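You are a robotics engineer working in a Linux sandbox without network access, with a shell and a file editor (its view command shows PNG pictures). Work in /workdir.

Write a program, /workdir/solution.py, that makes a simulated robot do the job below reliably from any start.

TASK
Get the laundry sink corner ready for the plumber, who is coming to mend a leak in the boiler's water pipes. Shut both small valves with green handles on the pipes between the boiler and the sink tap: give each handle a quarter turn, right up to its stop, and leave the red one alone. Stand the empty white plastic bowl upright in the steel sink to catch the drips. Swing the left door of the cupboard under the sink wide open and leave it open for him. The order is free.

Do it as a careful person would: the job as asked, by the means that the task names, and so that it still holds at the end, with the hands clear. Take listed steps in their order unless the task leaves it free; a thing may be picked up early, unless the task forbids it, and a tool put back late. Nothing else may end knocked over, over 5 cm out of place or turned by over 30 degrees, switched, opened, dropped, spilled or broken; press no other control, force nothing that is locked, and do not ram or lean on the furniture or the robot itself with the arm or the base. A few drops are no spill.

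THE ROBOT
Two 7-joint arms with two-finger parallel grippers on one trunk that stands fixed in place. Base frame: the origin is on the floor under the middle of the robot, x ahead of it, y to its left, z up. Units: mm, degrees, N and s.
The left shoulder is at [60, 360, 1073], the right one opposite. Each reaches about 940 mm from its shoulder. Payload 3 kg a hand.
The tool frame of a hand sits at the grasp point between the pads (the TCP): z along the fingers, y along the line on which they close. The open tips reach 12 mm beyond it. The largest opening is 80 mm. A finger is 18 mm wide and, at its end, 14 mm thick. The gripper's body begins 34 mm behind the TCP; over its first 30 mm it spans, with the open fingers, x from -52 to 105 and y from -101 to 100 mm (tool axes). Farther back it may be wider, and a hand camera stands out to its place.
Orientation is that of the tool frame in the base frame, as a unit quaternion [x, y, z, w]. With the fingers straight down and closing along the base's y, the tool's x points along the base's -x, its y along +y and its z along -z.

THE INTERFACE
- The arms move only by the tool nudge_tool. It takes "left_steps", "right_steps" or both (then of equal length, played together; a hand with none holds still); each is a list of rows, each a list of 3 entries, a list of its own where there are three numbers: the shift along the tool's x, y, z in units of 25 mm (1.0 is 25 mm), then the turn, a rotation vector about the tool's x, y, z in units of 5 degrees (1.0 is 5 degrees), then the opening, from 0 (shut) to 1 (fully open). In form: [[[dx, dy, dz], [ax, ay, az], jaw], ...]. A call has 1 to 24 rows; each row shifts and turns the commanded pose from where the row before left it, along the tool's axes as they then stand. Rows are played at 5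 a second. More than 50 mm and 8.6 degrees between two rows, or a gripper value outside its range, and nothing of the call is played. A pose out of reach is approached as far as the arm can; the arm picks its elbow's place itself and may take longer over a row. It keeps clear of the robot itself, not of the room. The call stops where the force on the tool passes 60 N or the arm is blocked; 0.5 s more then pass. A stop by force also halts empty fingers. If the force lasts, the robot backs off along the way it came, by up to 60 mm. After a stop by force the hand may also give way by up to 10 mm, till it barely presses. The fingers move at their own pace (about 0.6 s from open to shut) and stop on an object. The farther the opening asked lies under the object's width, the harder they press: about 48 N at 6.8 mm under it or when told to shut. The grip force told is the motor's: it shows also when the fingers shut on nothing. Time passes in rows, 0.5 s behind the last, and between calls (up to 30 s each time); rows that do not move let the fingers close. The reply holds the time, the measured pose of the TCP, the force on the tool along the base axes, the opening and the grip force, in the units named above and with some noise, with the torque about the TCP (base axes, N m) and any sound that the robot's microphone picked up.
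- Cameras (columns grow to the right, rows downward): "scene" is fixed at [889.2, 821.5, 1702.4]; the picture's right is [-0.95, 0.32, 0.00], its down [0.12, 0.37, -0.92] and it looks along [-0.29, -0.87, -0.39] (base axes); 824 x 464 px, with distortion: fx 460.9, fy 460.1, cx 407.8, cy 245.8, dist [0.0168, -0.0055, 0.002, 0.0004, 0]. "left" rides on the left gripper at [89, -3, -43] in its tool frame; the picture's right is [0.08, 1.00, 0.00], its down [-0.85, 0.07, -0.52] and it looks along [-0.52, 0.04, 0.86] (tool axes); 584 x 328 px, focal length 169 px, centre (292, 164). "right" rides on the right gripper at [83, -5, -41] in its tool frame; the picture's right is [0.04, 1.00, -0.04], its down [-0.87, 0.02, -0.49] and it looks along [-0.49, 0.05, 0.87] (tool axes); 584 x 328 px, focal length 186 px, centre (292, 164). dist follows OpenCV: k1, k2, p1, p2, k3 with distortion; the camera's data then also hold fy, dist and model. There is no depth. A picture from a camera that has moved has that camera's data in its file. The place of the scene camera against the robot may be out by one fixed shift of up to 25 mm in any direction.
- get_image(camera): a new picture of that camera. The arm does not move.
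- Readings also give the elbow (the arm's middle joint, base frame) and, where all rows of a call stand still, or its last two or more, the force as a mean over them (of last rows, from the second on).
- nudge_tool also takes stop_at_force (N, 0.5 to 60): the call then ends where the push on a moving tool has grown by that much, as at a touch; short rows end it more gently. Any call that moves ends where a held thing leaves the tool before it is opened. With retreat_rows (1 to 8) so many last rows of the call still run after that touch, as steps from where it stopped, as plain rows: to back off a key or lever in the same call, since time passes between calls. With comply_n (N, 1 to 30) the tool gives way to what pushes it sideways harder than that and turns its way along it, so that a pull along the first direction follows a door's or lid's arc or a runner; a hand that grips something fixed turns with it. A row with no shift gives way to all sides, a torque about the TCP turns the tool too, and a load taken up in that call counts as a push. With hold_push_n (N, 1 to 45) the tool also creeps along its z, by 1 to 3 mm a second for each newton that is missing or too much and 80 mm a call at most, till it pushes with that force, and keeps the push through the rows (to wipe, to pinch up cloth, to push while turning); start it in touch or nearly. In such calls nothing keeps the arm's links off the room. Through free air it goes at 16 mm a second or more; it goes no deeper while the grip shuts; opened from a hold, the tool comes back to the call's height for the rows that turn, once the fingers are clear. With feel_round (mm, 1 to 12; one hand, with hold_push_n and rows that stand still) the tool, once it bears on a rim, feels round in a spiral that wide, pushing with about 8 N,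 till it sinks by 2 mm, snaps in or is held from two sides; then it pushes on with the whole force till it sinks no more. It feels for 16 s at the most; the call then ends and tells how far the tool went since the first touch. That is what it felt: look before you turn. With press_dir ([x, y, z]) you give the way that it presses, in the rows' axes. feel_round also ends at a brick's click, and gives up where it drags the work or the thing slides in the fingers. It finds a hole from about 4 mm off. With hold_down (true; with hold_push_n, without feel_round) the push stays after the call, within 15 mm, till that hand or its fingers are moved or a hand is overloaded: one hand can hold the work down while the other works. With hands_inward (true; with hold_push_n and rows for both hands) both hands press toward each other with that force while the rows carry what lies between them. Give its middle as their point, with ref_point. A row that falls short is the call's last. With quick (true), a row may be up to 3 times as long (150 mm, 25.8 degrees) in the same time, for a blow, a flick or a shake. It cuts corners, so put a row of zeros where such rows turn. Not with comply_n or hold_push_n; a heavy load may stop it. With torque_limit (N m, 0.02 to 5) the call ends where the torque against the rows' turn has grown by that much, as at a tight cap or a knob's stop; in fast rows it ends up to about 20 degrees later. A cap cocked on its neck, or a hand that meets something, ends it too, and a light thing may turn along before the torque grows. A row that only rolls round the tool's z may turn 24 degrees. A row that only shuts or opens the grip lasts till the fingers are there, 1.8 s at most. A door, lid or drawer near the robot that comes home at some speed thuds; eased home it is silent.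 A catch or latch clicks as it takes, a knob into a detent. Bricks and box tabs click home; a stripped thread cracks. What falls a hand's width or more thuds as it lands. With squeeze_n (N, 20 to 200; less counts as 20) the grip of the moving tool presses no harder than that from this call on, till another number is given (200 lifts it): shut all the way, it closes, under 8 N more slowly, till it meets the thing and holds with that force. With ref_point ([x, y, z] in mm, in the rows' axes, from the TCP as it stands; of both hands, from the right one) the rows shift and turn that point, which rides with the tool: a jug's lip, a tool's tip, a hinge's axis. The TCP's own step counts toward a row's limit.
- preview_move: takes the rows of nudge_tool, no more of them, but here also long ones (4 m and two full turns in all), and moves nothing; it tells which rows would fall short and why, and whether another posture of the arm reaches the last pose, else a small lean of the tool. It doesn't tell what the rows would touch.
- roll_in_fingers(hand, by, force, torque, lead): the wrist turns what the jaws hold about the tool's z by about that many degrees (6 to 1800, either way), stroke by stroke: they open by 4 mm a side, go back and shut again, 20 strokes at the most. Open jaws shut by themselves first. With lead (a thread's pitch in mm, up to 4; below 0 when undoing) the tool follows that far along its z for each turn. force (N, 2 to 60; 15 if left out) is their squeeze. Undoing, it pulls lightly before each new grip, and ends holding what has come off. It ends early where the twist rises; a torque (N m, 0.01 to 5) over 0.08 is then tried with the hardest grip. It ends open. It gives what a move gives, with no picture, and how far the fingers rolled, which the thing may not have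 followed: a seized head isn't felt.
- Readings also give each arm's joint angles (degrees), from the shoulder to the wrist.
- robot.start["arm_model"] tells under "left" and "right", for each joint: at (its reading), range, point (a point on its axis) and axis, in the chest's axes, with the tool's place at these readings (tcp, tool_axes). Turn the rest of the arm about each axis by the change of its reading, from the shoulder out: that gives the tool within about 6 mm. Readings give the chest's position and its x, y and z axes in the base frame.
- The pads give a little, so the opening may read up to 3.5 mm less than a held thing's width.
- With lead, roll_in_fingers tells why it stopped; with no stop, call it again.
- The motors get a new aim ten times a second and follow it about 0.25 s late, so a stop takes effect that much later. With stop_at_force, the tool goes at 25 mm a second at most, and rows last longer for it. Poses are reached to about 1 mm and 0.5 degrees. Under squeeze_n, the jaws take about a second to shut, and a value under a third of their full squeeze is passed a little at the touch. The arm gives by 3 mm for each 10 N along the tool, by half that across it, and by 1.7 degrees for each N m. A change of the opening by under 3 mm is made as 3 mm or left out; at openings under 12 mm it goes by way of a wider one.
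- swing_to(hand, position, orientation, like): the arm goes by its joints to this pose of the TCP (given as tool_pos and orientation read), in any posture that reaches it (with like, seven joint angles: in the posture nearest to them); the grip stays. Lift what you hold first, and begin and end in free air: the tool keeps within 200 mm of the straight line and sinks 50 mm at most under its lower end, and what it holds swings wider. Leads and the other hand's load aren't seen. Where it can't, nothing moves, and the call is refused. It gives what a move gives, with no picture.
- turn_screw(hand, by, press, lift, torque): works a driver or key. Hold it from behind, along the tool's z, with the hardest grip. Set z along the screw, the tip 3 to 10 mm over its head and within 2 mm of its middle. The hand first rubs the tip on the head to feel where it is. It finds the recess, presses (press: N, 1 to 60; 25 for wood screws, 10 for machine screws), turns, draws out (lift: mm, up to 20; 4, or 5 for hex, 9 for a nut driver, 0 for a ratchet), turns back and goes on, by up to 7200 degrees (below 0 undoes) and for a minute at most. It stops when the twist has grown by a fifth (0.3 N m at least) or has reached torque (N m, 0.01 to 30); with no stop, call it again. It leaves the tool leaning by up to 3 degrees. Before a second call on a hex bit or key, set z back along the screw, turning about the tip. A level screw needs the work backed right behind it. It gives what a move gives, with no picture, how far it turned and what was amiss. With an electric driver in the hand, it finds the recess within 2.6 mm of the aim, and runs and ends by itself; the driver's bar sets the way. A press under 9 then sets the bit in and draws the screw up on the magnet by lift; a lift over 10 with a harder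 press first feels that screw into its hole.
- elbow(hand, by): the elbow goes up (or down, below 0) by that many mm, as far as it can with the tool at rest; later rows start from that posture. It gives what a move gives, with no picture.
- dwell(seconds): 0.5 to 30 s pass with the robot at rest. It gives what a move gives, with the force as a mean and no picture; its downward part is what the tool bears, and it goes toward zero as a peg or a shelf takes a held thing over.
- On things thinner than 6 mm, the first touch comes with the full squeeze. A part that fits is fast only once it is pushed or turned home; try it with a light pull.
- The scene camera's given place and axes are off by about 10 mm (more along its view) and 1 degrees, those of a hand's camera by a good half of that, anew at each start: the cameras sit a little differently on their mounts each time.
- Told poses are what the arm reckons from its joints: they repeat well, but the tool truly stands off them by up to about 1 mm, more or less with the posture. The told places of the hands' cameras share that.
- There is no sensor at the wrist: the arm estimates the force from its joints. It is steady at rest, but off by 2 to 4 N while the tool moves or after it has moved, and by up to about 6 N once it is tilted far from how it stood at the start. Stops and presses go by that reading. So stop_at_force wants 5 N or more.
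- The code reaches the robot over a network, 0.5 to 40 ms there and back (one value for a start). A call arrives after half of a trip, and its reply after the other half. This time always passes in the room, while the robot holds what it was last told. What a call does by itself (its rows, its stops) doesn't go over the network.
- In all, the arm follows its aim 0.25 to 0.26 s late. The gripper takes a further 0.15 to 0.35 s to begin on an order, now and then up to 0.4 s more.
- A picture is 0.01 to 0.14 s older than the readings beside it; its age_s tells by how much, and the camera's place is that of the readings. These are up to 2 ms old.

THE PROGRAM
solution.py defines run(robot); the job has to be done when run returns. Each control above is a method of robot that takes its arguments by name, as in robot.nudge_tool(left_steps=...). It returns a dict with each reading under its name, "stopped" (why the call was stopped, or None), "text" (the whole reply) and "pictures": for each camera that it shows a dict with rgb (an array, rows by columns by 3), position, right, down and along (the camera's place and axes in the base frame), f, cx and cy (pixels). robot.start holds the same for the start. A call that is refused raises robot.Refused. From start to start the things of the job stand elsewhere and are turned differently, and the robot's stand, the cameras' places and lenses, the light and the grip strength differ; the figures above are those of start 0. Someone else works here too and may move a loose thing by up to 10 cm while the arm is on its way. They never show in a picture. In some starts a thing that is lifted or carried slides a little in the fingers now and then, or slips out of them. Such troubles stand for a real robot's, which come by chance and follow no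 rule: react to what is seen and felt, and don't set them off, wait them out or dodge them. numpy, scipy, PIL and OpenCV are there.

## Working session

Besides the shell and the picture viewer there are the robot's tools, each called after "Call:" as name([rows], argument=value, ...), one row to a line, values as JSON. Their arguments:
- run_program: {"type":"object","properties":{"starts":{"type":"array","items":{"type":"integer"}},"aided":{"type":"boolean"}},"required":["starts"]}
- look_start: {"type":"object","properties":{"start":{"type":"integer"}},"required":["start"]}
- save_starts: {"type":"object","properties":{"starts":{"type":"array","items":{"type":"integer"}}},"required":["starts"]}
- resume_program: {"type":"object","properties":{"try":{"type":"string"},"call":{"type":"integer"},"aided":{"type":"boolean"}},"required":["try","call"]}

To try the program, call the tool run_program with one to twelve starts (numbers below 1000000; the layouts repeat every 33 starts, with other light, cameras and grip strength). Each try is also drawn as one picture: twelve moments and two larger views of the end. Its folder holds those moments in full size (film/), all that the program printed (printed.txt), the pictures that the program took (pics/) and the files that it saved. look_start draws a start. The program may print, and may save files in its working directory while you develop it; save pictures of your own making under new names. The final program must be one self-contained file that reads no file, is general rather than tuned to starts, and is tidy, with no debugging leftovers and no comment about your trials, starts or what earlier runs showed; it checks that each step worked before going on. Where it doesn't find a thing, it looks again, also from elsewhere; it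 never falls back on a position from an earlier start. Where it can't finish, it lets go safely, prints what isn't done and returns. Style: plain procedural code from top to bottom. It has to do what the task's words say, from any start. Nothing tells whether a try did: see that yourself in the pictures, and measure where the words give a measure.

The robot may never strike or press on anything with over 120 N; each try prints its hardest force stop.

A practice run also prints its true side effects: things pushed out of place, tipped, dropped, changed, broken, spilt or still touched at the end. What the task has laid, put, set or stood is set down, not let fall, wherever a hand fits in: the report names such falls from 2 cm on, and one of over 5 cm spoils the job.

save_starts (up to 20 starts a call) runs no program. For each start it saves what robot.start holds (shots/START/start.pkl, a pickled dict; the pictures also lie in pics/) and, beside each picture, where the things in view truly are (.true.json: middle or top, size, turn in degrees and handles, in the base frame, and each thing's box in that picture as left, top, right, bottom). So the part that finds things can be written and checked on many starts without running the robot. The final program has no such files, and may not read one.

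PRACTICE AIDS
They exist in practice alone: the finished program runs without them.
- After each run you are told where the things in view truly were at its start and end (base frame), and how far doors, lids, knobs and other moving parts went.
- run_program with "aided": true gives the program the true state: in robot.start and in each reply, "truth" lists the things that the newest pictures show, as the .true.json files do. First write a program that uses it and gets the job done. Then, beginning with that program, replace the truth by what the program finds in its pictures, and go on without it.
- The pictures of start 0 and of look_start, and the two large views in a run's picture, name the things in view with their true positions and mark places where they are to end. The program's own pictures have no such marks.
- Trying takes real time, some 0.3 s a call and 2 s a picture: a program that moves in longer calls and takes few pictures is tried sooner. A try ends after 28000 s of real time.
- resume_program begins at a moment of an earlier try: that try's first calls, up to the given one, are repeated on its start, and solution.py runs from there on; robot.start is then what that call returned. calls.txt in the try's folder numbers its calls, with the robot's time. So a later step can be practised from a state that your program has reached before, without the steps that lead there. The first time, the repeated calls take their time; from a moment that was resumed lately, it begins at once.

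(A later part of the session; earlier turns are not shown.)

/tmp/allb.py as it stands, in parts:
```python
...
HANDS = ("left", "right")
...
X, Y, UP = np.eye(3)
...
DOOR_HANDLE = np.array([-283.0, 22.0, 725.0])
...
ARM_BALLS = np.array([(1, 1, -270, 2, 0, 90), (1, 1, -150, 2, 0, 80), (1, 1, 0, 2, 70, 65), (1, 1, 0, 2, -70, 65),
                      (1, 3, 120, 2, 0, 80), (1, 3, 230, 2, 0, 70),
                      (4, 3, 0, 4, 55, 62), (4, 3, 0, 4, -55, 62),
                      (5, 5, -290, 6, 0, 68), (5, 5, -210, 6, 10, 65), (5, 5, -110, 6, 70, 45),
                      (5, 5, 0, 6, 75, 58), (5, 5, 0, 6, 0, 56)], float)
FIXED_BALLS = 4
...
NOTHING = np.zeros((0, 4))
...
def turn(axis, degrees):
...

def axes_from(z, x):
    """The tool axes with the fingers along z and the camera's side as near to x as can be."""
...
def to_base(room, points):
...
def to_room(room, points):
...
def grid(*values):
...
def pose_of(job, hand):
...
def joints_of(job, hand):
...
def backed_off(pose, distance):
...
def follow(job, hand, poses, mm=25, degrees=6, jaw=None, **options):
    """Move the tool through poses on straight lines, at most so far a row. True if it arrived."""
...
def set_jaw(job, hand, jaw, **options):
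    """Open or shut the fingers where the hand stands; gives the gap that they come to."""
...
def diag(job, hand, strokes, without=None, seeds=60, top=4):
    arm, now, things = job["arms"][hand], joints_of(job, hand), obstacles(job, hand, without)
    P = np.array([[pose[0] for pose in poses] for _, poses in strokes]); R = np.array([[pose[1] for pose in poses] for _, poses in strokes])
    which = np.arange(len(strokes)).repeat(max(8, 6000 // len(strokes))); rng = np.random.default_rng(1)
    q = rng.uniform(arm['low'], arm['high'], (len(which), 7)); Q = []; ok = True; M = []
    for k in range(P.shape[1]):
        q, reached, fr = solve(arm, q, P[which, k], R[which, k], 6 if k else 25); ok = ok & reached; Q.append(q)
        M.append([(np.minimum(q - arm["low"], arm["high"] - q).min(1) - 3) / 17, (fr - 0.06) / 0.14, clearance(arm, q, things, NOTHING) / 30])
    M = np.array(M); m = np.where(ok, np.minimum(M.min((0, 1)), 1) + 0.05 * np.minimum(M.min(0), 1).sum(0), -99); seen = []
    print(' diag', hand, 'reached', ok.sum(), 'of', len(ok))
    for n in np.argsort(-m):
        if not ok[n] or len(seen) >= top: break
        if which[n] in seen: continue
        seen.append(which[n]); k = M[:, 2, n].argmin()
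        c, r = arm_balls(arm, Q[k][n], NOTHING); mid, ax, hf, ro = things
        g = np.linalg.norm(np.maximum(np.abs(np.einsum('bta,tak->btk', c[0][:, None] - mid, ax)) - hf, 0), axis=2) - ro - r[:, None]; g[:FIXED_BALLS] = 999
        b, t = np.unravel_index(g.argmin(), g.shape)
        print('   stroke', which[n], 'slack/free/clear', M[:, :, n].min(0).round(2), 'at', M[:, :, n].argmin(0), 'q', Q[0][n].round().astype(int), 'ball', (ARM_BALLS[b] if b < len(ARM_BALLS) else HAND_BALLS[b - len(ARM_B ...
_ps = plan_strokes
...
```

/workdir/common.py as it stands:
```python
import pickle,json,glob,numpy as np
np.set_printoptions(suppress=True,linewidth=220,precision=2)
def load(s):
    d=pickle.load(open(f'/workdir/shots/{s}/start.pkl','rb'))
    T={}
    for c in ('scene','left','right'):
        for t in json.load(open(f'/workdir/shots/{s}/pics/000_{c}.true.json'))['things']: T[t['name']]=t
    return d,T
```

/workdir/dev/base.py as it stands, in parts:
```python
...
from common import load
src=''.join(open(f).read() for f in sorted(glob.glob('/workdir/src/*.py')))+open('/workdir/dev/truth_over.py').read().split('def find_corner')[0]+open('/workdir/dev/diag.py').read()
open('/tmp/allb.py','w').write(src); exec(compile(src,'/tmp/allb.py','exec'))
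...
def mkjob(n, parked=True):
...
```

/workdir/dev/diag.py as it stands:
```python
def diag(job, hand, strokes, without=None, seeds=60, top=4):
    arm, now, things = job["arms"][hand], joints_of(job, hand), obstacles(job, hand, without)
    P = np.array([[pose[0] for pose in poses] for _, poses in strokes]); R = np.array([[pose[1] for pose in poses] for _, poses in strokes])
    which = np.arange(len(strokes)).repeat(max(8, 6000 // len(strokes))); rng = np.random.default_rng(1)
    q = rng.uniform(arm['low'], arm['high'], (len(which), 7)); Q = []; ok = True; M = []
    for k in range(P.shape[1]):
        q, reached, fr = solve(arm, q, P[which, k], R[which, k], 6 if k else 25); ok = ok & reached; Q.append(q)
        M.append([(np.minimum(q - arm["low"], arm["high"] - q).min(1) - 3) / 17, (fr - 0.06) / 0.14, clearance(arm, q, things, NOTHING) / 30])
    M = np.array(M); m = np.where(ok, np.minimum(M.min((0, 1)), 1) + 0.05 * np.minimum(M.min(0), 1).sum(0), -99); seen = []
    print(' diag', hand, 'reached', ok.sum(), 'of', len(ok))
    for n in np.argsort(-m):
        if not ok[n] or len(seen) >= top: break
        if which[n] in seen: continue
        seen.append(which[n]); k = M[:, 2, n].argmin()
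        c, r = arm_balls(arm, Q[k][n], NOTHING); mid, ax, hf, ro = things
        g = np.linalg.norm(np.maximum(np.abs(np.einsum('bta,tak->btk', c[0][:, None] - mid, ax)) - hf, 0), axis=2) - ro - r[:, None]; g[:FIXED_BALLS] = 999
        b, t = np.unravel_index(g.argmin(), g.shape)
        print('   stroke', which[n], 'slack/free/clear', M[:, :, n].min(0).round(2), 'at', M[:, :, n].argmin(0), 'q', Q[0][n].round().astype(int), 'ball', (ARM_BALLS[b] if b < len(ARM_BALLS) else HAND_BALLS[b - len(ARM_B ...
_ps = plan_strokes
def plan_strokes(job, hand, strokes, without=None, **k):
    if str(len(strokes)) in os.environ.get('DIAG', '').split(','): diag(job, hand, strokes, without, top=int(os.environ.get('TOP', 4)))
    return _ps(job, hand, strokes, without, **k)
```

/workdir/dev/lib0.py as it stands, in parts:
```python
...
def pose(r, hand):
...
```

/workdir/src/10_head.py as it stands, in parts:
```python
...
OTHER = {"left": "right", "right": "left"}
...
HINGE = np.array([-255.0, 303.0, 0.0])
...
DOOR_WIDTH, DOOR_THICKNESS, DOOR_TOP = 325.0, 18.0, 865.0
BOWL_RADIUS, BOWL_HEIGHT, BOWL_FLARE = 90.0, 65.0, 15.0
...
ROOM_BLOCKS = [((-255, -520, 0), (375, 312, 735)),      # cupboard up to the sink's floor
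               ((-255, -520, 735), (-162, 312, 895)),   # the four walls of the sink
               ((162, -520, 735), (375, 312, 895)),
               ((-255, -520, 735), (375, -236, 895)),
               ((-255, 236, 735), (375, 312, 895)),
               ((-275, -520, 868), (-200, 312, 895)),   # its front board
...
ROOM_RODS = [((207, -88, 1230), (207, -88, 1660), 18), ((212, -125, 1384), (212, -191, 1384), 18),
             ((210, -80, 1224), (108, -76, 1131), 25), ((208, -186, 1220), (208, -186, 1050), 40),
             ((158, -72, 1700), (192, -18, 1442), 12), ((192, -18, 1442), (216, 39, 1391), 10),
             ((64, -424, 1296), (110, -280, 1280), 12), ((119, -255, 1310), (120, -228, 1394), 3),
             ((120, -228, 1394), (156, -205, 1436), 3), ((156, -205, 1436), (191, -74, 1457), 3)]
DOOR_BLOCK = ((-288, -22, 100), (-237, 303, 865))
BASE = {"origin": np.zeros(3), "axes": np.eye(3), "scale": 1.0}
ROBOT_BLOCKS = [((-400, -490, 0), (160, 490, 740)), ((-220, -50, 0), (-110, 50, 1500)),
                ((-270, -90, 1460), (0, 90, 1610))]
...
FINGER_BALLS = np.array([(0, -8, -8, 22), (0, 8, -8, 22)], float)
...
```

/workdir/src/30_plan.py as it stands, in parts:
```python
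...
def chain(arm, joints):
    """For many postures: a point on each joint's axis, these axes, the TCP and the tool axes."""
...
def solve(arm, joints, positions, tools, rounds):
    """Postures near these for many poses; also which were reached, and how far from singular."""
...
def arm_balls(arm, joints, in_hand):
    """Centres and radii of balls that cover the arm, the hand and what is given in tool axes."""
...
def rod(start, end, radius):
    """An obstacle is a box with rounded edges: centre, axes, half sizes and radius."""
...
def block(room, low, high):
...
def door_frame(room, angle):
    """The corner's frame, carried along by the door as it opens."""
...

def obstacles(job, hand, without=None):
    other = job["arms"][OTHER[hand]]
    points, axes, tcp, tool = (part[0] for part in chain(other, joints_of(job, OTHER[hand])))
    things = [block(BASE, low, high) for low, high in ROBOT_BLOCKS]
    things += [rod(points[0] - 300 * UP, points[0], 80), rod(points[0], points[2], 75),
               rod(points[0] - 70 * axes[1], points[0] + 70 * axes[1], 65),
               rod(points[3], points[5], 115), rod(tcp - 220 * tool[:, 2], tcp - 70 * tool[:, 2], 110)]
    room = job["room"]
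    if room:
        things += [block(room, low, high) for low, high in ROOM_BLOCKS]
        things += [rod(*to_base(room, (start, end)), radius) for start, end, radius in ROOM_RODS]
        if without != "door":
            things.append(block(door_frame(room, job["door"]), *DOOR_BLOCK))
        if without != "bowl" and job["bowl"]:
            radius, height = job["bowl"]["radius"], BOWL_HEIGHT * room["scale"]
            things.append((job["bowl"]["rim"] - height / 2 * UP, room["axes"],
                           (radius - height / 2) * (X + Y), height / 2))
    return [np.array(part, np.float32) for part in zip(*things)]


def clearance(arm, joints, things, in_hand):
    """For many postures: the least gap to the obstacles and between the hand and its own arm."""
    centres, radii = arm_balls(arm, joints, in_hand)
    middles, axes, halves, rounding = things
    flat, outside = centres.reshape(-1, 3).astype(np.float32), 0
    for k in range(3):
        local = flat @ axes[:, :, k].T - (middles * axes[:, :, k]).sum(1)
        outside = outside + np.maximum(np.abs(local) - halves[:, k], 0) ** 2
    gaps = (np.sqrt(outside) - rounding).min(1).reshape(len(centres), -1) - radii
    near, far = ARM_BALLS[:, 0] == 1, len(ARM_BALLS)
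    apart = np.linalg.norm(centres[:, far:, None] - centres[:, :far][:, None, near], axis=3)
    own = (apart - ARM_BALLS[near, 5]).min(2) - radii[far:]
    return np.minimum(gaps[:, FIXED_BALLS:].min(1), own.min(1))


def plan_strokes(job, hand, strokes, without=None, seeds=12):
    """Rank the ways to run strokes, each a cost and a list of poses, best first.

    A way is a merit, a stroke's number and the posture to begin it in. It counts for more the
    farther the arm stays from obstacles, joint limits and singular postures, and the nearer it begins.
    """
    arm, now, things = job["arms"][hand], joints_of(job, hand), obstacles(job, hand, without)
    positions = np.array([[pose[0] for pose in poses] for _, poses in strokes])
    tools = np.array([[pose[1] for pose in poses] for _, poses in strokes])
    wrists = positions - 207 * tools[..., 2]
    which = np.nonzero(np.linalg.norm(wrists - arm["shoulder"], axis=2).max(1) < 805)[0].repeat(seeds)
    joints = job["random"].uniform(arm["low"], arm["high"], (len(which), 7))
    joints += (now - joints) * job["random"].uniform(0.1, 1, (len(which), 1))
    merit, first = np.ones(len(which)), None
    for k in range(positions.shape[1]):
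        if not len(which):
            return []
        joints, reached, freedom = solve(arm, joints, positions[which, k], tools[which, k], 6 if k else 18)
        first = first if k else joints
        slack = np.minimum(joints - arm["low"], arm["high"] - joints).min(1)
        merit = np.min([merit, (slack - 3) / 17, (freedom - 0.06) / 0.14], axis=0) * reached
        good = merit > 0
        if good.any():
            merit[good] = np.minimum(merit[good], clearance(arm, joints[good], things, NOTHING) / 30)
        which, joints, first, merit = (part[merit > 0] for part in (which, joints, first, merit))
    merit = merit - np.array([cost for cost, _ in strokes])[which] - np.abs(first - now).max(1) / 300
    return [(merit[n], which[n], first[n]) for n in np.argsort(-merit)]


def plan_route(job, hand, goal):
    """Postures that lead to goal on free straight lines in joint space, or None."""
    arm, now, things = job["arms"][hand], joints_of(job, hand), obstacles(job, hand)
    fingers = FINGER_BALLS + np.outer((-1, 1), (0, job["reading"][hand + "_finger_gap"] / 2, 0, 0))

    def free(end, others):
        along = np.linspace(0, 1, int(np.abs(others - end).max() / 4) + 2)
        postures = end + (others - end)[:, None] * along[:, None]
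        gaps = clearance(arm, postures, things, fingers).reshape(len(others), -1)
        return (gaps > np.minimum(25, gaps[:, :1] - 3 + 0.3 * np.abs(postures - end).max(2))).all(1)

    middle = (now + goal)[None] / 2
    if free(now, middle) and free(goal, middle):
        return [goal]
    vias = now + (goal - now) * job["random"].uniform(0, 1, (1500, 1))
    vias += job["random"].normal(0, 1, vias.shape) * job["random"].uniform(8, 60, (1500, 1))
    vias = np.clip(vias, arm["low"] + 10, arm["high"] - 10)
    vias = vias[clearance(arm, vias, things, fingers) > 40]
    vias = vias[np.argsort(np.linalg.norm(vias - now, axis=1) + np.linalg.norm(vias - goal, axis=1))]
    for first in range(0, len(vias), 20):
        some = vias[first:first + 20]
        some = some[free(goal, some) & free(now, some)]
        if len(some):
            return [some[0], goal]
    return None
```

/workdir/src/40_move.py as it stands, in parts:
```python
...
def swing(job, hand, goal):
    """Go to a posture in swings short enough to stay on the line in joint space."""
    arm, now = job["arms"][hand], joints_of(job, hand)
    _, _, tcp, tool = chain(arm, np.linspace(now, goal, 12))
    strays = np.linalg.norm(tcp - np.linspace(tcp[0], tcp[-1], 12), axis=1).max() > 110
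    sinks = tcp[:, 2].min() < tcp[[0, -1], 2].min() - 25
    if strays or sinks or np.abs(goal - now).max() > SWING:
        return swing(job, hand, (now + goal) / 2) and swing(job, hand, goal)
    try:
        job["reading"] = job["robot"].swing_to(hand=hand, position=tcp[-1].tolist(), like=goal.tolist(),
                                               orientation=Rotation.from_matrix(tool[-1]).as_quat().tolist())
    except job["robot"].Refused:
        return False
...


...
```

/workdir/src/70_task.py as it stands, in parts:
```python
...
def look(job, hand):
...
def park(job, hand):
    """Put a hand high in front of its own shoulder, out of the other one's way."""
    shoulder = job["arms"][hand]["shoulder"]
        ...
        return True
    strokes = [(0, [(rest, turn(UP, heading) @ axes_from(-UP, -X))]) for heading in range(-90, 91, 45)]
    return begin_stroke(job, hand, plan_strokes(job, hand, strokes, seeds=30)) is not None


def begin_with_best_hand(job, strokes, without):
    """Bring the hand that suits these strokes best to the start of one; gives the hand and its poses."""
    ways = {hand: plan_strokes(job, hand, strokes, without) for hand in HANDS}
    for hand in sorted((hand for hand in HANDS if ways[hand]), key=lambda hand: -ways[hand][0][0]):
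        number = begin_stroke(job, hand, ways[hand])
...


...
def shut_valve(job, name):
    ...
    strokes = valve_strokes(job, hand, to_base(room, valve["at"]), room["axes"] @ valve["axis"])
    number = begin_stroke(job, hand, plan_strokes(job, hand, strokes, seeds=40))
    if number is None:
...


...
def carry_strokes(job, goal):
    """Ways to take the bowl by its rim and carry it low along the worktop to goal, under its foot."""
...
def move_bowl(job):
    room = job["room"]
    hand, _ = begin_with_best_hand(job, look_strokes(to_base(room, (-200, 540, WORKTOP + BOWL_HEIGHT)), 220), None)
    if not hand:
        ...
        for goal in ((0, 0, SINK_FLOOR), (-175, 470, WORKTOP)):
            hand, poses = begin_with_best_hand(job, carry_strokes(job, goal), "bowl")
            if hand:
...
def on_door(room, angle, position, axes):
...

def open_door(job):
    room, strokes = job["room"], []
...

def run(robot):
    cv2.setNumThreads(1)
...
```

```bash
cd /workdir && python3 - <<'E'
p='/workdir/src/30_plan.py'; s=open(p).read()
a=s.index('def clearance('); b=s.index('def plan_route(')
s=s[:a]+'''def clearances(arm, joints, things, in_hand):
    """For many postures: the least gap round the arm, and that round the hand."""
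    centres, radii = arm_balls(arm, joints, in_hand)
    middles, axes, halves, rounding = things
    flat, outside = centres.reshape(-1, 3).astype(np.float32), 0
    for k in range(3):
        local = flat @ axes[:, :, k].T - (middles * axes[:, :, k]).sum(1)
        outside = outside + np.maximum(np.abs(local) - halves[:, k], 0) ** 2
    gaps = (np.sqrt(outside) - rounding).min(1).reshape(-1, len(radii)) - radii
    trunk, hand = np.nonzero(ARM_BALLS[:, 0] == 1)[0], len(ARM_BALLS)
    own = (np.linalg.norm(centres[:, hand:, None] - centres[:, None, trunk], axis=3) - radii[trunk]).min(2)
    return np.column_stack([gaps[:, FIXED_BALLS:hand].min(1), np.minimum(gaps[:, hand:], own - radii[hand:]).min(1)])


def plan_strokes(job, hand, strokes, without=None, tries=1000):
    """Rank the ways to run strokes, each a cost and a list of poses, best first.

    A way is a cost, a stroke's number and the posture to begin it in. It costs more the nearer
    the arm comes to obstacles, joint limits and singular postures, and the farther off it begins.
    """
    arm, now, things = job["arms"][hand], joints_of(job, hand), obstacles(job, hand, without)
    positions = np.array([[pose[0] for pose in poses] for _, poses in strokes])
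    tools = np.array([[pose[1] for pose in poses] for _, poses in strokes])
    in_reach = np.linalg.norm(positions - 207 * tools[..., 2] - arm["shoulder"], axis=2).max(1) < 805
    which = np.nonzero(in_reach)[0].repeat(1 + tries // max(1, in_reach.sum()))
    joints = job["random"].uniform(arm["low"], arm["high"], (len(which), 7))
    joints += (now - joints) * job["random"].uniform(0, 1, (len(which), 1))
    margins, first = np.ones((len(which), 4)), None
    for k in range(positions.shape[1]):
        if not len(which):
            return []
        joints, reached, freedom = solve(arm, joints, positions[which, k], tools[which, k], 6 if k else 18)
        first = first if k else joints
        slack = np.minimum(joints - arm["low"], arm["high"] - joints).min(1)
        margins = np.minimum(margins, np.column_stack([reached * slack / 20, (freedom - 0.06) / 0.14,
                                                       clearances(arm, joints, things, NOTHING) / (35, 15)]))
        good = margins.min(1) > 0
        which, joints, first, margins = which[good], joints[good], first[good], margins[good]
    costs = np.array([cost for cost, _ in strokes])[which] + ((1 - margins) ** 2).sum(1)
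    costs += np.linalg.norm(first - now, axis=1) / 500
    return [(costs[n], which[n], first[n]) for n in np.argsort(costs)]


'''+s[b:]
s=s.replace('clearance(arm, postures, things, fingers).reshape','clearances(arm, postures, things, fingers).min(1).reshape').replace('clearance(arm, vias, things, fingers) > 40','clearances(arm, vias, things, fingers).min(1) > 40')
open(p,'w').write(s)
p='/workdir/dev/diag.py'; s=open(p).read()
s=s.replace('clearance(arm, q, things, NOTHING) / 30','(clearances(arm, q, things, NOTHING) / (35, 15)).min(1)').replace('- 3) / 17',') / 20'); open(p,'w').write(s)
p='/workdir/src/70_task.py'; s=open(p).read()
s=s.replace(', seeds=30','').replace(', seeds=40','').replace('-ways[hand][0][0]','ways[hand][0][0]'); open(p,'w').write(s)
E
cat > /tmp/r.py <<'E'
exec(open('/workdir/dev/base.py').read())
G=grid((10,20,30,40,50,56),(0,15),(-16,0),(-16,0,16),(-8,0),(1,-1))
G=G[G[:,0]+G[:,1]<=56]
for n in range(33):
    job=mkjob(n); room=job['room']; strokes=[]
    for pitch,rise,yaw,yaw2,tilt,side in G:
        poses = [on_door(room, a, DOOR_HANDLE, turn(X,tilt)@turn(UP, yaw+(yaw2-yaw)*sh) @ turn(Y, pitch+rise*sh) @ axes_from(X, side * UP)) for a,sh in ((0,0),(5,0),(12,0.5),(20,1))]
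        strokes.append((abs(tilt)/40+abs(yaw)/160+abs(yaw2-yaw)/160+rise/150, [backed_off(poses[0], 50)] + poses + [backed_off(poses[-1], 25)]))
    print(n,end=' ')
    for h in HANDS:
        w=plan_strokes(job,h,strokes,'door',tries=8000)
        print(h,len(w),w and '%.2f %s %s'%(w[0][0],G[w[0][1]].astype(int),w[0][2].astype(int)),end=' | ')
    print()
E
time python3 /tmp/r.py
```

```text
0 left 364 0.51 [ 50   0 -16 -16   0  -1] [  32   68   48   86 -111   29   77] | right 660 0.51 [ 10  15 -16 -16   0   1] [ 23  38  19 156 -77  88  16] | 
1 left 80 0.80 [ 50   0 -16 -16  -8  -1] [  17   74   56  101 -134   36   98] | right 173 0.94 [ 30  15 -16 -16  -8   1] [ 14  33  30 158 -82  77   2] | 
2 left 330 0.51 [20  0  0 16  0  1] [  90   44  -17  111 -137   42   -7] | right 1458 0.31 [10  0  0  0  0  1] [ 38  36  21 154 -81  90  11] | 
3 left 218 0.52 [ 50   0 -16 -16   0  -1] [  31   65   47   92 -115   34   90] | right 369 0.77 [ 20  15 -16 -16  -8   1] [ 17  36  27 159 -83  86   7] | 
4 left 49 1.09 [ 50   0 -16 -16  -8  -1] [  15   73   56  104 -136   37  101] | right 122 1.12 [ 40  15 -16 -16  -8  -1] [  20   24   21  161  -82   60 -183] | 
5 left 485 0.33 [20  0  0  0  0  1] [  50   42   15  125 -117   72  -17] | right 697 0.34 [20  0  0  0  0  1] [  28   38   26  145 -124   83   -8] | 
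6 left 96 0.77 [ 50   0 -16 -16  -8  -1] [  20   74   58   96 -127   34   89] | right 69 1.48 [ 30   0 -16 -16  -8   1] [ -3  30  43 165 -82  81   3] | 
7 left 410 0.52 [ 50   0 -16 -16   0  -1] [  27   62   48   96 -116   34   91] | right 904 0.51 [ 10  15 -16 -16   0   1] [ 31  38  20 155 -76  89  14] | 
8 left 205 0.61 [ 50   0 -16 -16   0  -1] [  28   65   47   96 -120   33   92] | right 479 0.84 [ 20  15 -16 -16  -8   1] [ 27  37  21 154 -76  82   5] | 
9 left 698 0.33 [20  0  0  0  0  1] [  51   45   14  117 -117   69  -22] | right 980 0.33 [20  0  0  0  0  1] [  23   35   23  149 -129   81   -6] | 
10 left 0 [] | right 105 0.66 [ 20  15 -16 -16   0   1] [  63   58  -30  151 -144   69   38] | 
11 left 0 [] | right 66 0.75 [ 10  15 -16 -16   0  -1] [  35   65  -21  148 -142   91 -144] | 
12 left 504 0.37 [20  0  0  0  0  1] [  51   45   14  120 -119   70  -19] | right 898 0.37 [20  0  0  0  0  1] [  26   38   24  146 -126   83   -7] | 
13 left 675 0.33 [20  0  0  0  0  1] [  50   43   15  119 -117   69  -22] | right 987 0.33 [20  0  0  0  0  1] [  23   34   24  149 -127   81   -8] | 
14 left 222 0.54 [ 50   0 -16 -16   0  -1] [  25   63   47   99 -122   32   93] | right 640 0.66 [ 20  15 -16 -16  -8   1] [ 28  37  21 152 -76  82   3] | 
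15 left 0 [] | right 77 0.63 [20 15  0 16  0  1] [-64  53  19 142 132  66 -22] | 
16 left 415 0.52 [ 50   0 -16 -16   0  -1] [  21   63   50  100 -120   27   82] | right 1559 0.35 [ 20   0 -16 -16   0   1] [ 26  29  21 153 -70  79   5] | 
17 left 222 0.87 [ 50   0 -16 -16  -8  -1] [  20   77   56   92 -129   32   89] | right 369 0.93 [ 30  15 -16 -16  -8   1] [ 11  31  26 160 -85  75   2] | 
18 left 0 [] | right 0 [] | 
19 left 216 0.55 [ 50   0 -16 -16   0  -1] [  25   64   47   99 -123   32   94] | right 657 0.68 [ 20  15 -16 -16  -8   1] [ 29  38  20 151 -75  82   3] | 
20 left 0 [] | right 77 0.59 [20 15  0 16  0  1] [-66  47  19 147 132  67 -21] | 
21 left 174 0.55 [ 50   0 -16 -16   0  -1] [  26   64   48   98 -122   31   91] | right 519 0.84 [ 20  15 -16 -16  -8   1] [ 28  37  21 153 -72  81   4] | 
22 left 148 0.55 [ 50   0 -16 -16   0  -1] [  23   60   48  105 -125   32   98] | right 697 0.70 [ 30  15 -16 -16   0   1] [  9  30  38 159 -79  77   7] | 
23 left 411 0.49 [20  0  0 16  0  1] [  86   52  -15  102 -133   42  -10] | right 1286 0.33 [20  0  0  0  0  1] [ 22  35  23 157 -99  85   8] | 
24 left 102 1.00 [ 56   0 -16 -16  -8  -1] [73 53  0 97 -6 -8 18] | right 0 [] | 
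25 left 458 0.54 [20 15  0  0  0  1] [  64   46    6  117 -108   68  -17] | right 511 0.50 [30  0  0  0  0 -1] [  17   34   29  151 -130   73 -189] | 
26 left 0 [] | right 5 1.63 [ 40  15 -16 -16  -8  -1] [  65   60  -40  155 -158   47 -132] | 
27 left 671 0.50 [20  0  0 16  0  1] [  84   52  -16   92 -132   34  -16] | right 1626 0.36 [ 10   0 -16 -16   0   1] [ 28  34  14 151 -82  87   5] | 
28 left 358 0.51 [ 50   0 -16 -16   0  -1] [  31   66   48   89 -112   31   81] | right 611 0.60 [ 10  15 -16 -16   0   1] [ 24  38  21 157 -77  89  16] | 
29 left 607 0.32 [20  0  0  0  0  1] [  50   39   17  126 -117   71  -19] | right 910 0.32 [20  0  0  0  0  1] [  26   33   28  150 -120   83   -8] | 
30 left 153 0.54 [ 50   0 -16 -16   0  -1] [  22   59   48  106 -125   33   99] | right 747 0.63 [ 20  15 -16 -16   0   1] [ 32  34  23 152 -73  80   8] | 
31 left 0 [] | right 0 [] | 
32 left 436 0.51 [ 50   0 -16 -16   0  -1] [  28   63   48   93 -113   32   85] | right 867 0.44 [ 10   0 -16 -16   0   1] [ 24  36  23 157 -77  90  14] | 
real	1m10.386s
user	1m7.746s
sys	0m2.210s
```

```bash
cd /workdir && cat > /tmp/r.py <<'E'
exec(open('/workdir/dev/base.py').read())
import io,contextlib
G=grid((-10,10,25,40,50,57,64),(-35,-25,-15,0,15),(-40,-25,-12,0,12),(1,-1))
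for n in (18,31,26,24):
    job=mkjob(n); room=job['room']; strokes=[]; print('==',n, to_base(room,DOOR_HANDLE))
    for pitch,yaw,tilt,side in G:
        axes = turn(X,tilt)@turn(UP, yaw) @ turn(Y, pitch) @ axes_from(X, side * UP)
        poses = [on_door(room, a, DOOR_HANDLE, axes) for a in np.linspace(0, 18, 3)]
        strokes.append((0, [backed_off(poses[0], 30)] + poses + [backed_off(poses[-1], 25)]))
    for h in HANDS:
      for sel in (np.abs(G[:,2])<=12,np.abs(G[:,2])>12):
        b=io.StringIO(); idx=np.nonzero(sel)[0]
        with contextlib.redirect_stdout(b): diag(job,h,[strokes[i] for i in idx],'door',top=3)
        for l in b.getvalue().splitlines():
            if 'stroke' in l: print(h[0],l.replace('stroke '+l.split()[1],str(G[idx[int(l.split()[1])]].astype(int))).replace('slack/free/clear','').replace('  ',' '))
E
time python3 /tmp/r.py
```

```text
== 18 [ 316.25 -293.32  670.44]
l   [ 57 -15 -12 -1] [0.81 1.29 0.16] at [1 3 1] q [ 19  78  49  95 -131  25  96] ball [-34  0 -55 25] gap 2 thing 9 [-208. -104. 815.]
l   [ 57  0 -12 -1] [0.16 1.5 0.15] at [4 3 1] q [-155 -72 -135  96 -124  32 112] ball [ 0 -84 -52 23] gap 2 thing 14 [-272. -72. 728.]
l   [ 50  0 -12 -1] [0.25 1.07 0.08] at [0 1 4] q [ 99 68 -28 82 159  1 -99] ball [ 0 -70 -72 35] gap 1 thing 0 [-845. -43. 402.]
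l   [ 25 -25 -40 -1] [0.78 2.79 0.68] at [1 3 1] q [ 20  82  41 101 143  58 -175] ball [ 0 84 -52 23] gap 10 thing 8 [ 60. -104. 367.]
l   [ 25 -25 -40  1] [0.58 2.6 0.68] at [1 3 1] q [ 16 86 45 101 140 55  1] ball [ 0 -84 -52 23] gap 10 thing 8 [ 60. -104. 367.]
l   [ 25 -25 -25 -1] [0.54 2.37 0.67] at [1 3 3] q [ 20  79  43 102 153  50 -193] ball [ 0 -84 -52 23] gap 10 thing 0 [-845. -43. 402.]
r   [ 50 -15 -12 -1] [1.07 3.05 0.24] at [0 0 4] q [ -7  43  36 153 -95  68 -187] ball [ 0 -84 -52 23] gap 4 thing 0 [-845. -43. 402.]
r   [ 40 -25 -12 -1] [1.43 3.25 0.24] at [0 0 1] q [ -4  52  38 145 -86  84 -180] ball [ 0 84 -52 23] gap 4 thing 9 [-208. -104. 815.]
r   [ 57 -15 -12 -1] [0.93 2.32 0.16] at [0 0 1] q [ 11  33  17 154 -90  47 -190] ball [-34  0 -55 25] gap 2 thing 9 [-208. -104. 815.]
r   [ 40 -15 -25 -1] [0.72 3.26 0.82] at [1 0 3] q [ -9  60  43 143 -90  96 -194] ball [ 0 -84 -52 23] gap 12 thing 0 [-845. -43. 402.]
r   [ 25 -25 -25  1] [1.  3.48 0.67] at [4 1 3] q [ 0 72 41 131 -84 115 -5] ball [ 0 84 -52 23] gap 10 thing 0 [-845. -43. 402.]
r   [ 25 -25 -25 -1] [1.16 3.43 0.67] at [1 4 3] q [  5  68  37 131 -81 110 -186] ball [ 0 -84 -52 23] gap 10 thing 0 [-845. -43. 402.]
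== 31 [ 299.3  -304.38  673.07]
l   [ 64  0 -12 -1] [ 0.7  1.76 -0.36] at [4 4 1] q [ 77 58 -6 103 -1 -9 38] ball [-34  0 -55 25] gap -5 thing 9 [-209. -104. 815.]
l   [ 25 -35 -12 -1] [ 0.35 2.47 -0.5 ] at [0 2 3] q [ 36  66  30 101 157  46 -190] ball [ 0 -84 -52 23] gap -7 thing 0 [-839. -19. 399.]
l   [ 25 -35 -12  1] [ 0.11 2.7 -0.5 ] at [1 1 3] q [ 52 60 15 103 162 51  3] ball [ 0 84 -52 23] gap -7 thing 0 [-839. -19. 399.]
l   [ 50 -15 -40 -1] [0.37 2.32 0.67] at [0 1 1] q [ 80  57 -13 101 157  43 -114] ball [-34  0 -55 25] gap 10 thing 9 [-209. -104. 815.]
l   [ 25 -25 -40 -1] [0.8 2.83 0.22] at [1 3 3] q [ 23  81  41 101 146  59 -176] ball [ 0 -84 -52 23] gap 3 thing 0 [-839. -19. 399.]
l   [ 25 -25 -40  1] [0.58 2.63 0.22] at [1 3 3] q [ 18 86 45 101 142 56 -1] ball [ 0 84 -52 23] gap 3 thing 0 [-839. -19. 399.]
r   [ 64  0 -12 -1] [ 0.63 0.83 -0.36] at [4 2 1] q [ 51  32 -24 157 -106  17 -186] ball [-34  0 -55 25] gap -5 thing 9 [-209. -104. 815.]
r   [ 25 -35 -12  1] [ 1.61 3.39 -0.5 ] at [4 4 3] q [ 6 61 34 135 -75 98  8] ball [ 0 84 -52 23] gap -7 thing 0 [-839. -19. 399.]
r   [ 25 -35 -12 -1] [ 1.26 3.44 -0.5 ] at [4 1 3] q [ -3  67  41 135 -80 107 -171] ball [ 0 -84 -52 23] gap -7 thing 0 [-839. -19. 399.]
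r   [ 50 -15 -40 -1] [0.38 3.22 0.38] at [4 4 1] q [-85 -54 146 147 -7 39 107] ball [-34  0 -55 25] gap 10 thing 9 [-209. -104. 815.]
r   [ 40 -15 -40 -1] [0.25 3.4 0.65] at [0 0 3] q [  1  60  37 138 -79  98 -204] ball [ 0 -84 -52 23] gap 10 thing 0 [-839. -19. 399.]
r   [ 40 -25 -40 -1] [0.52 3.4 0.24] at [0 4 1] q [  1  64  37 132 -74 103 -199] ball [ 0 84 -52 23] gap 4 thing 8 [ 60. -104. 368.]
== 26 [ 422.05 -483.88  669.62]
r   [ 40 -25 -12 -1] [0.84 2.25 0.23] at [1 4 1] q [ 42  50 -31 151 -145  50 -159] ball [ 0 84 -52 23] gap 3 thing 9 [-209. -104. 815.]
r   [ 40 -15 -12 -1] [0.17 2.72 0.8 ] at [1 4 4] q [ 24  43 -22 154 -159  60 -170] ball [  0  0 -220  56] gap 33 thing 0 [-915. 492. 400.]
r   [ 57 -15 -12 -1] [0.14 2.4 0.15] at [1 0 1] q [ -28  33  10 150 -158  41 -206] ball [-34  0 -55 25] gap 2 thing 9 [-209. -104. 815.]
r   [ 40 -15 -25 -1] [1.04 1.27 1.28] at [1 4 1] q [ 72  71 -40 147 -141  37 -149] ball [ 0 84 -52 23] gap 20 thing 8 [ 60. -104. 367.]
r   [ 40  0 -40 -1] [0.88 2.19 1.11] at [4 4 4] q [ 55  59 -34 151 -143  52 -183] ball [  0  0 -220  56] gap 17 thing 0 [-915. 492. 400.]
r   [ 40 -15 -40 -1] [0.63 2.54 1.29] at [4 3 4] q [ 52  59 -29 148 -124  55 -187] ball [  0  0 -220  56] gap 19 thing 0 [-915. 492. 400.]
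== 24 [ 280.03 -392.31  746.14]
l   [ 50 -15 -12 -1] [0.48 0.64 0.77] at [4 2 2] q [-136 -66 -149  80 -119  10 104] ball [ 0 -84 -52 23] gap 12 thing 3 [-451. -114. 897.]
l   [ 40 -25  0 -1] [0.72 1.39 0.43] at [1 2 1] q [ 26  80  56  86 -140  27  84] ball [ 0 84 -52 23] gap 6 thing 9 [-209. -104. 815.]
l   [ 57  0 -12 -1] [0.85 1.16 0.33] at [4 4 3] q [ 79 57 -9 92 -20 -3 53] ball [ 0 -84 -52 23] gap 5 thing 3 [-451. -114. 897.]
l   [ 25 -25 -40  1] [0.9 2.16 0.87] at [1 1 1] q [ 29 78 47 90 146 45  7] ball [ 0 -84 -52 23] gap 13 thing 8 [ 60. -104. 368.]
l   [ 50 -15 -40 -1] [1.1 1.67 0.85] at [0 1 1] q [ 83  57 -13  87 142  33 -100] ball [-34  0 -55 25] gap 13 thing 9 [-209. -104. 815.]
l   [ 25 -25 -40 -1] [0.8 2.27 0.67] at [0 1 3] q [ 33  75  43  91 148  47 -169] ball [ 98  0 -60 22] gap 10 thing 0 [-827.  -5. 360.]
r   [ 25 -25 -12  1] [0.82 2.54 0.51] at [1 0 2] q [-18 49 45 157 -85 102  6] ball [ 0 70 -72 35] gap 14 thing 0 [-827.  -5. 360.]
r   [ 40 -25 -12 -1] [0.49 2.01 0.43] at [0 0 1] q [ -21  30  44 164 -84  75 -184] ball [ 0 84 -52 23] gap 6 thing 9 [-209. -104. 815.]
r   [ 25 -25  0 -1] [0.59 2.3 0.16] at [0 0 3] q [ -9  37  38 162 -86  86 -166] ball [ 0 -70 -72 35] gap 2 thing 0 [-827.  -5. 360.]
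r   [ 25 -15 -40  1] [1.03 3.01 1.16] at [1 1 0] q [ 7 47 29 152 -76 97 -20] ball [  0  0 -220  56] gap 17 thing 0 [-827.  -5. 360.]
r   [ 25 -25 -40  1] [1.23 3.53 0.87] at [1 1 1] q [ 42 44  2 148 -56 80 -26] ball [ 0 -84 -52 23] gap 13 thing 8 [ 60. -104. 368.]
r   [ 25 -25 -25  1] [1.  3.38 0.87] at [1 1 1] q [ 28 38 11 153 -65 79 -10] ball [ 0 -84 -52 23] gap 13 thing 8 [ 60. -104. 368.]
real	0m31.101s
user	0m30.004s
sys	0m1.064s
```

```bash
cd /workdir && python3 - <<'E'
p='/workdir/src/30_plan.py'; s=open(p).read()
a=s.index('def obstacles('); b=s.index('def clearances(')
s=s[:a]+'''def obstacles(job, hand, door, bowl):
    """All that a hand's arm has to keep off, with the door at that angle and the bowl, if given."""
    room, other = job["room"], OTHER[hand]
    points, axes, tcp, tool = (part[0] for part in chain(job["arms"][other], joints_of(job, other)))
    things = [block(BASE, low, high) for low, high in ROBOT_BLOCKS]
    things += [rod(points[0] - 300 * UP, points[0], 80), rod(points[0], points[2], 75),
               rod(points[0] - 70 * axes[1], points[0] + 70 * axes[1], 65),
               rod(points[3], points[5], 115), rod(tcp - 220 * tool[:, 2], tcp - 70 * tool[:, 2], 110)]
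    if room:
        things += [block(room, low, high) for low, high in ROOM_BLOCKS]
        things += [rod(*to_base(room, (start, end)), radius) for start, end, radius in ROOM_RODS]
        things += [block(door_frame(room, door), low, high) for low, high in DOOR_BLOCKS]
    if bowl:
        half = BOWL_HEIGHT * room["scale"] / 2
        things.append((bowl["rim"] - half * UP, room["axes"], (bowl["radius"] - half) * (X + Y), half))
    return [np.array(part, np.float32) for part in zip(*things)]


'''+s[b:]
s=s.replace('def plan_strokes(job, hand, strokes, without=None, tries=1000):','def plan_strokes(job, hand, strokes, tries=1000, doors=None):')
s=s.replace('''    arm, now, things = job["arms"][hand], joints_of(job, hand), obstacles(job, hand, without)
''','''    arm, now = job["arms"][hand], joints_of(job, hand)
''')
s=s.replace('''        first = first if k else joints
''','''        first = first if k else joints
        things = obstacles(job, hand, doors[k] if doors else job["door"], None)
''')
s=s.replace('''and the farther off it begins.
''','''and the farther off it begins.
    Where the strokes move the door, doors gives its angle at each pose.
''')
a=s.index('def plan_route(')
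s=s[:a]+'''def plan_route(job, hand, goal):
    """Postures that lead to goal on free straight lines in joint space, or None.

    Random trees grow from both ends till they meet. Near an end that is itself close to
    something, and when the search drags on, a smaller gap will do.
    """
    arm, random, things = job["arms"][hand], job["random"], obstacles(job, hand, job["door"], job["bowl"])
    fingers = FINGER_BALLS + np.outer((-1, 1), (0, job["reading"][hand + "_finger_gap"] / 2, 0, 0))
    ends = np.array([joints_of(job, hand), goal])
    at_ends = clearances(arm, ends, things, fingers).min(1)

    def free(starts, stops, wanted):
        postures = np.linspace(starts, stops, int(np.abs(stops - starts).max() / 2) + 2)
        from_ends = np.abs(postures[:, :, None] - ends).max(3)
        needed = np.minimum(wanted, (at_ends - 3 + 0.3 * from_ends).min(2))
        return (clearances(arm, postures, things, fingers).min(1).reshape(needed.shape) > needed).all(0)

    if free(ends[:1], ends[1:], 25)[0]:
        return [goal]
    trees = [[[ends[0]]], [[ends[1]]]]
    for attempt in range(300):
        own, other, wanted = trees[attempt % 2], trees[1 - attempt % 2], max(12, 25 - attempt / 8)
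        paths = [own[n] for n in random.integers(len(own), size=12)]
        tips, far_tips = np.array([path[-1] for path in paths]), np.array([path[-1] for path in other])
        steps = ((far_tips[0] - tips) / 2 + random.normal(0, 30, tips.shape)) * random.uniform(0.1, 1, (12, 1))
        grown = np.clip(tips + steps, arm["low"] + 5, arm["high"] - 5)
        for n in np.nonzero(free(tips, grown, wanted))[0]:
            own.append(paths[n] + [grown[n]])
            nearest = np.linalg.norm(far_tips - grown[n], axis=1).argmin()
            if free(grown[n:n + 1], far_tips[nearest], wanted)[0]:
                path, route = np.array(own[-1] + other[nearest][::-1])[::1 - 2 * (attempt % 2)], []
                while len(path) > 1:
                    path = path[max(np.nonzero(free(path[0], path, wanted))[0].max(initial=0), 1):]
                    route.append(path[0])
                return route
    return None


'''
open(p,'w').write(s)
p='/workdir/src/10_head.py'; s=open(p).read()
s=s.replace('DOOR_BLOCK = ((-288, -22, 100), (-237, 303, 865))','DOOR_BLOCKS = [((-255, -22, 100), (-237, 303, 865)), ((-286, 17, 695), (-255, 27, 745))]')
open(p,'w').write(s)
p='/workdir/dev/diag.py'; s=open(p).read()
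s=s.replace('obstacles(job, hand, without)','obstacles(job, hand, job["door"], None)').replace('def plan_strokes(job, hand, strokes, without=None, **k):','def plan_strokes(job, hand, strokes, *a, **k):').replace('diag(job, hand, strokes, without, top','diag(job, hand, strokes, None, top').replace('_ps(job, hand, strokes, without, **k)','_ps(job, hand, strokes, *a, **k)'); open(p,'w').write(s)
p='/workdir/src/70_task.py'; s=open(p).read()
s=s.replace('def begin_with_best_hand(job, strokes, without):','def begin_with_best_hand(job, strokes, tries=1000, doors=None):').replace('plan_strokes(job, hand, strokes, without)','plan_strokes(job, hand, strokes, tries, doors)')
s=s.replace(', 220), None)',', 220))').replace('carry_strokes(job, goal), "bowl")','carry_strokes(job, goal), 6000)')
a=s.index('def open_door('); b=s.index('def run(')
s=s[:a]+'''def pull_strokes(room, handle, angles):
    """Ways to pinch the handle and pull; once the catch has let go, the hand may turn on the bar."""
    strokes, shares = [], np.clip((np.array(angles) - angles[0] - 5) / (angles[-1] - angles[0] - 5), 0, 1)
    for yaw, tilt in ((0, 0), (-15, 0), (-15, -12), (-18, -25), (-18, -33)):
        for pitch, rise, swivel, side in grid((20, 30, 40, 50), (0, 12), (0, 15), (1, -1)):
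            poses = [on_door(room, angle, handle, turn(X, tilt) @ turn(UP, yaw + share * swivel)
                             @ turn(Y, min(55, pitch + share * rise)) @ axes_from(X, side * UP))
                     for angle, share in zip(angles, shares)]
            poses[0], poses[-1] = backed_off(poses[0], 50), backed_off(poses[-1], 30)
            strokes.append((-tilt / 40 + (rise + swivel - yaw) / 150, poses))
    return strokes


def push_strokes(room, angles):
    """Ways to dip the shut fingers behind the door's top edge and push it round."""
    strokes = []
    for radius, lean, roll, lag in grid((230, 265, 300), (0, 10, 20), range(0, 360, 45), (0, 0.5, 1)):
        poses = []
        for angle in angles:
            share = (angle - angles[0]) / (angles[-1] - angles[0])
            axes = turn(Y, 180 - lean * (1 - share * lag)) @ turn(UP, roll - lag * (angle - angles[0]))
            behind = DOOR_THICKNESS + np.abs(axes[0]) @ (9, 14, 0) + 8 * (share == 0)
            poses.append(on_door(room, angle, HINGE + (behind, -radius, DOOR_TOP - 7), axes))
        poses[0], poses[-1] = backed_off(poses[0], 60), backed_off(poses[-1], 60)
        strokes.append(((300 - radius) / 200, poses))
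    return strokes


def open_door(job):
    room = job["room"]
    angles = [0, 0, 5, 13, 21, 21]
    hand, poses = begin_with_best_hand(job, pull_strokes(room, DOOR_HANDLE + (0, 0, 6), angles), 8000, angles)
    if not hand:
        return False
    look(job, hand)
    follow(job, hand, [backed_off(poses[1], 25)], jaw=0.45)
    look(job, hand)
    follow(job, hand, poses[1:2], stop_at_force=12)
    look(job, hand)
    set_jaw(job, hand, 0)
    follow(job, hand, poses[2:-1], mm=6, degrees=2)
    x, y, _ = to_room(room, pose_of(job, hand)[0]) - HINGE
    job["door"] = np.degrees(np.arctan2(-x, -y)) - 5.7
    set_jaw(job, hand, 0.45)
    follow(job, hand, [backed_off(pose_of(job, hand), 30)])
    set_jaw(job, hand, 0)
    park(job, hand)
    angles = [job["door"], *np.linspace(job["door"], 100, 8), 100]
    hand, poses = begin_with_best_hand(job, push_strokes(room, angles), 4000, angles)
    if not hand:
        return False
    set_jaw(job, hand, 0)
    look(job, hand)
    follow(job, hand, poses[1:2], stop_at_force=12)
    look(job, hand)
    follow(job, hand, poses[2:-1], mm=15, degrees=3)
    follow(job, hand, poses[-1:])
    job["door"] = 100
    look(job, hand)
    done = park(job, hand)
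    look(job, "left"), look(job, "right")
    return done


'''+s[b:]
open(p,'w').write(s)
E
cat > dev/fsum.py <<'E'
import re,sys
for n in (map(int,sys.argv[1].split(',')) if len(sys.argv)>1 else range(33)):
    out=[]
    for l in open(f'/tmp/fake{n}.txt'):
        m=re.search(r"plan_strokes (\w+) strokes (\d+) ways (\d+) best (?:\('(\S+)', (\d+), 'cost (\S+)', 'move (\d+)')?",l)
        if m and m[2] not in('5','64'): out.append(f"{m[1][0]}{m[2]}:{m[4]}/{m[6][:3]}" if m[4] else f"{m[1][0]}{m[2]}:-")
        if 'NONE' in l: out.append('X')
    t=[l for l in open(f'/tmp/fake{n}.txt') if 'torque_limit' in l]
    print(n,' '.join(out),'t1',t and t[0].split()[4])
E
(python3 dev/fake.py 0,1,2,3,4,5,6,7,8,9,10,11,12,13,14,15,16 > /tmp/a.txt & python3 dev/fake.py 17,18,19,20,21,22,23,24,25,26,27,28,29,30,31,32 > /tmp/b.txt; wait); cat /tmp/a.txt /tmp/b.txt | grep "start\|False" | grep -B1 False; python3 dev/fsum.py
```

```text
== start 18
cold inlet valve False
--
== start 31
cold inlet valve False
0 r6:0.52/0.1 r6:0.70/0.0 l480:- r480:0.23/0.0 l160:0.65/0.1 r160:0.68/0.1 l216:0.28/0.0 r216:1.74/0.3 t1 13.4
1 r6:0.49/0.1 r6:0.92/0.0 l480:- r480:0.24/0.0 l160:0.75/0.1 r160:0.98/0.4 l216:0.35/0.0 r216:1.49/0.3 t1 13.3
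2 r6:0.55/0.1 r6:0.60/0.0 l480:- r480:- l480:0.30/0.0 r480:- l480:- r480:0.19/0.0 l160:0.57/0.1 r160:0.36/0.1 l216:0.36/0.0 r216:1.02/0.3 t1 13.3
3 r6:0.51/0.1 r6:0.75/0.0 l480:- r480:0.82/0.5 l160:0.83/0.1 r160:0.75/0.4 l216:0.32/0.0 r216:2.81/0.3 t1 13.3
4 r6:0.50/0.1 r6:0.91/0.0 l480:- r480:0.30/0.0 l160:1.01/0.1 r160:1.09/0.4 l216:0.42/0.0 r216:1.45/0.3 t1 13.3
5 r6:0.71/0.3 r6:0.87/0.0 l480:0.21/0.0 r480:1.27/0.5 l160:0.33/0.0 r160:0.36/0.0 l216:- r216:0.39/0.0 t1 13.5
6 r6:0.52/0.1 r6:0.71/0.0 l480:- r480:0.26/0.0 l160:1.05/0.1 r160:1.01/0.7 l216:0.32/0.0 r216:- t1 13.3
7 r6:0.52/0.1 r6:0.70/0.0 l480:- r480:0.26/0.0 l160:0.53/0.1 r160:0.55/0.1 l216:0.29/0.0 r216:1.54/0.3 t1 13.3
8 r6:0.50/0.1 r6:0.93/0.0 l480:- r480:0.24/0.0 l160:0.56/0.1 r160:0.95/0.4 l216:0.27/0.0 r216:1.58/0.3 t1 13.3
9 r6:1.26/0.3 r6:0.78/0.0 l480:0.34/0.0 r480:1.74/0.6 l160:0.34/0.0 r160:0.35/0.0 l216:1.53/0.3 r216:0.28/0.0 t1 13.7
10 r6:0.54/0.1 r6:1.55/0.1 l480:- r480:0.19/0.0 l160:2.82/0.7 r160:0.98/0.4 l216:0.56/0.1 r216:1.17/0.3 t1 14.6
11 r6:0.52/0.1 r6:1.27/0.1 l480:- r480:0.21/0.0 l160:- r160:0.98/0.4 l216:- r216:1.31/0.3 t1 14.6
12 r6:0.66/0.1 r6:0.89/0.0 l480:0.27/0.0 r480:0.78/0.5 l160:0.34/0.0 r160:0.35/0.0 l216:1.73/0.3 r216:0.24/0.0 t1 13.5
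13 r6:1.49/0.3 r6:0.66/0.0 l480:0.27/0.0 r480:0.77/0.5 l160:0.34/0.0 r160:0.36/0.0 l216:1.64/0.3 r216:0.24/0.0 t1 13.8
14 r6:0.49/0.1 r6:0.82/0.0 l480:- r480:0.25/0.0 l160:0.95/0.1 r160:0.77/0.1 l216:0.31/0.0 r216:1.45/0.3 t1 13.2
15 r6:0.51/0.1 r6:1.18/0.1 l480:- r480:0.34/0.0 l160:- r160:1.02/0.4 l216:- r216:1.38/0.3 t1 14.7
16 r6:0.54/0.1 r6:0.65/0.0 l480:- r480:0.19/0.0 l160:0.63/0.2 r160:0.34/0.1 l216:0.24/0.0 r216:1.10/0.3 t1 13.3
17 r6:0.49/0.1 r6:0.94/0.0 l480:- r480:0.37/0.0 l160:0.65/0.1 r160:0.91/0.4 l216:0.26/0.0 r216:1.55/0.3 t1 13.4
18 r6:0.47/0.1 r6:- l480:- r480:0.22/0.0 l160:1.87/0.8 r160:1.41/0.8 l216:0.33/0.0 r216:1.27/0.3 t1 13.2
19 r6:0.48/0.1 r6:0.93/0.0 l480:- r480:0.23/0.0 l160:0.56/0.1 r160:0.79/0.1 l216:0.28/0.0 r216:1.24/0.3 t1 13.2
20 r6:0.54/0.1 r6:1.12/0.1 l480:- r480:0.27/0.0 l160:- r160:0.89/0.1 l216:- r216:2.07/0.0 t1 15.4
21 r6:0.51/0.1 r6:0.88/0.0 l480:- r480:0.22/0.0 l160:0.56/0.1 r160:0.89/0.4 l216:0.27/0.0 r216:1.51/0.3 t1 13.3
22 r6:0.50/0.1 r6:0.91/0.0 l480:- r480:0.25/0.0 l160:0.57/0.1 r160:0.75/0.1 l216:0.37/0.0 r216:1.35/0.3 t1 13.2
23 r6:0.49/0.1 r6:1.00/0.0 l480:- r480:0.28/0.0 l160:0.50/0.1 r160:0.37/0.0 l216:0.27/0.0 r216:0.88/0.3 t1 13.2
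24 r6:0.51/0.1 r6:0.79/0.0 l480:- r480:0.28/0.0 l160:1.23/0.4 r160:1.16/0.7 l216:0.33/0.0 r216:- t1 13.3
25 r6:0.52/0.1 r6:1.12/0.0 l480:0.21/0.0 r480:0.78/0.5 l160:0.87/0.1 r160:0.55/0.0 l216:2.15/0.3 r216:0.36/0.0 t1 13.4
26 r6:0.54/0.1 r6:1.33/0.1 l480:- r480:0.22/0.0 l160:- r160:1.47/0.9 l216:- r216:2.29/0.1 t1 15.3
27 r6:0.40/0.1 r6:0.69/0.0 l480:- r480:0.23/0.0 l160:0.58/0.1 r160:0.38/0.1 l216:0.25/0.0 r216:0.79/0.1 t1 13.3
28 r6:0.52/0.1 r6:0.73/0.0 l480:- r480:0.25/0.0 l160:0.53/0.1 r160:0.84/0.4 l216:0.29/0.0 r216:1.73/0.3 t1 13.3
29 r6:0.63/0.3 r6:0.65/0.0 l480:0.25/0.0 r480:- l160:0.34/0.0 r160:0.35/0.0 l216:- r216:0.39/0.0 t1 13.2
30 r6:0.52/0.1 r6:0.77/0.0 l480:- r480:0.20/0.0 l160:0.72/0.1 r160:0.67/0.1 l216:0.47/0.0 r216:1.26/0.3 t1 13.3
31 r6:0.44/0.1 r6:- l480:- r480:0.40/0.0 l160:2.33/0.9 r160:2.02/1.1 l216:0.36/0.0 r216:1.38/0.3 t1 13.1
32 r6:0.53/0.1 r6:0.67/0.0 l480:- r480:0.20/0.0 l160:0.52/0.1 r160:0.65/0.1 l216:0.26/0.0 r216:1.59/0.3 t1 13.2
```

```bash
cd /workdir && cat > mk.sh <<'E'
#!/bin/sh
# usage: mk.sh [extra dev files...]
cd /workdir && cat src/*.py "$@" > solution.py && python3 -m py_compile solution.py && wc -l solution.py
E
chmod +x mk.sh; ./mk.sh dev/truth_over.py dev/trace.py
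```

```text
772 solution.py
```

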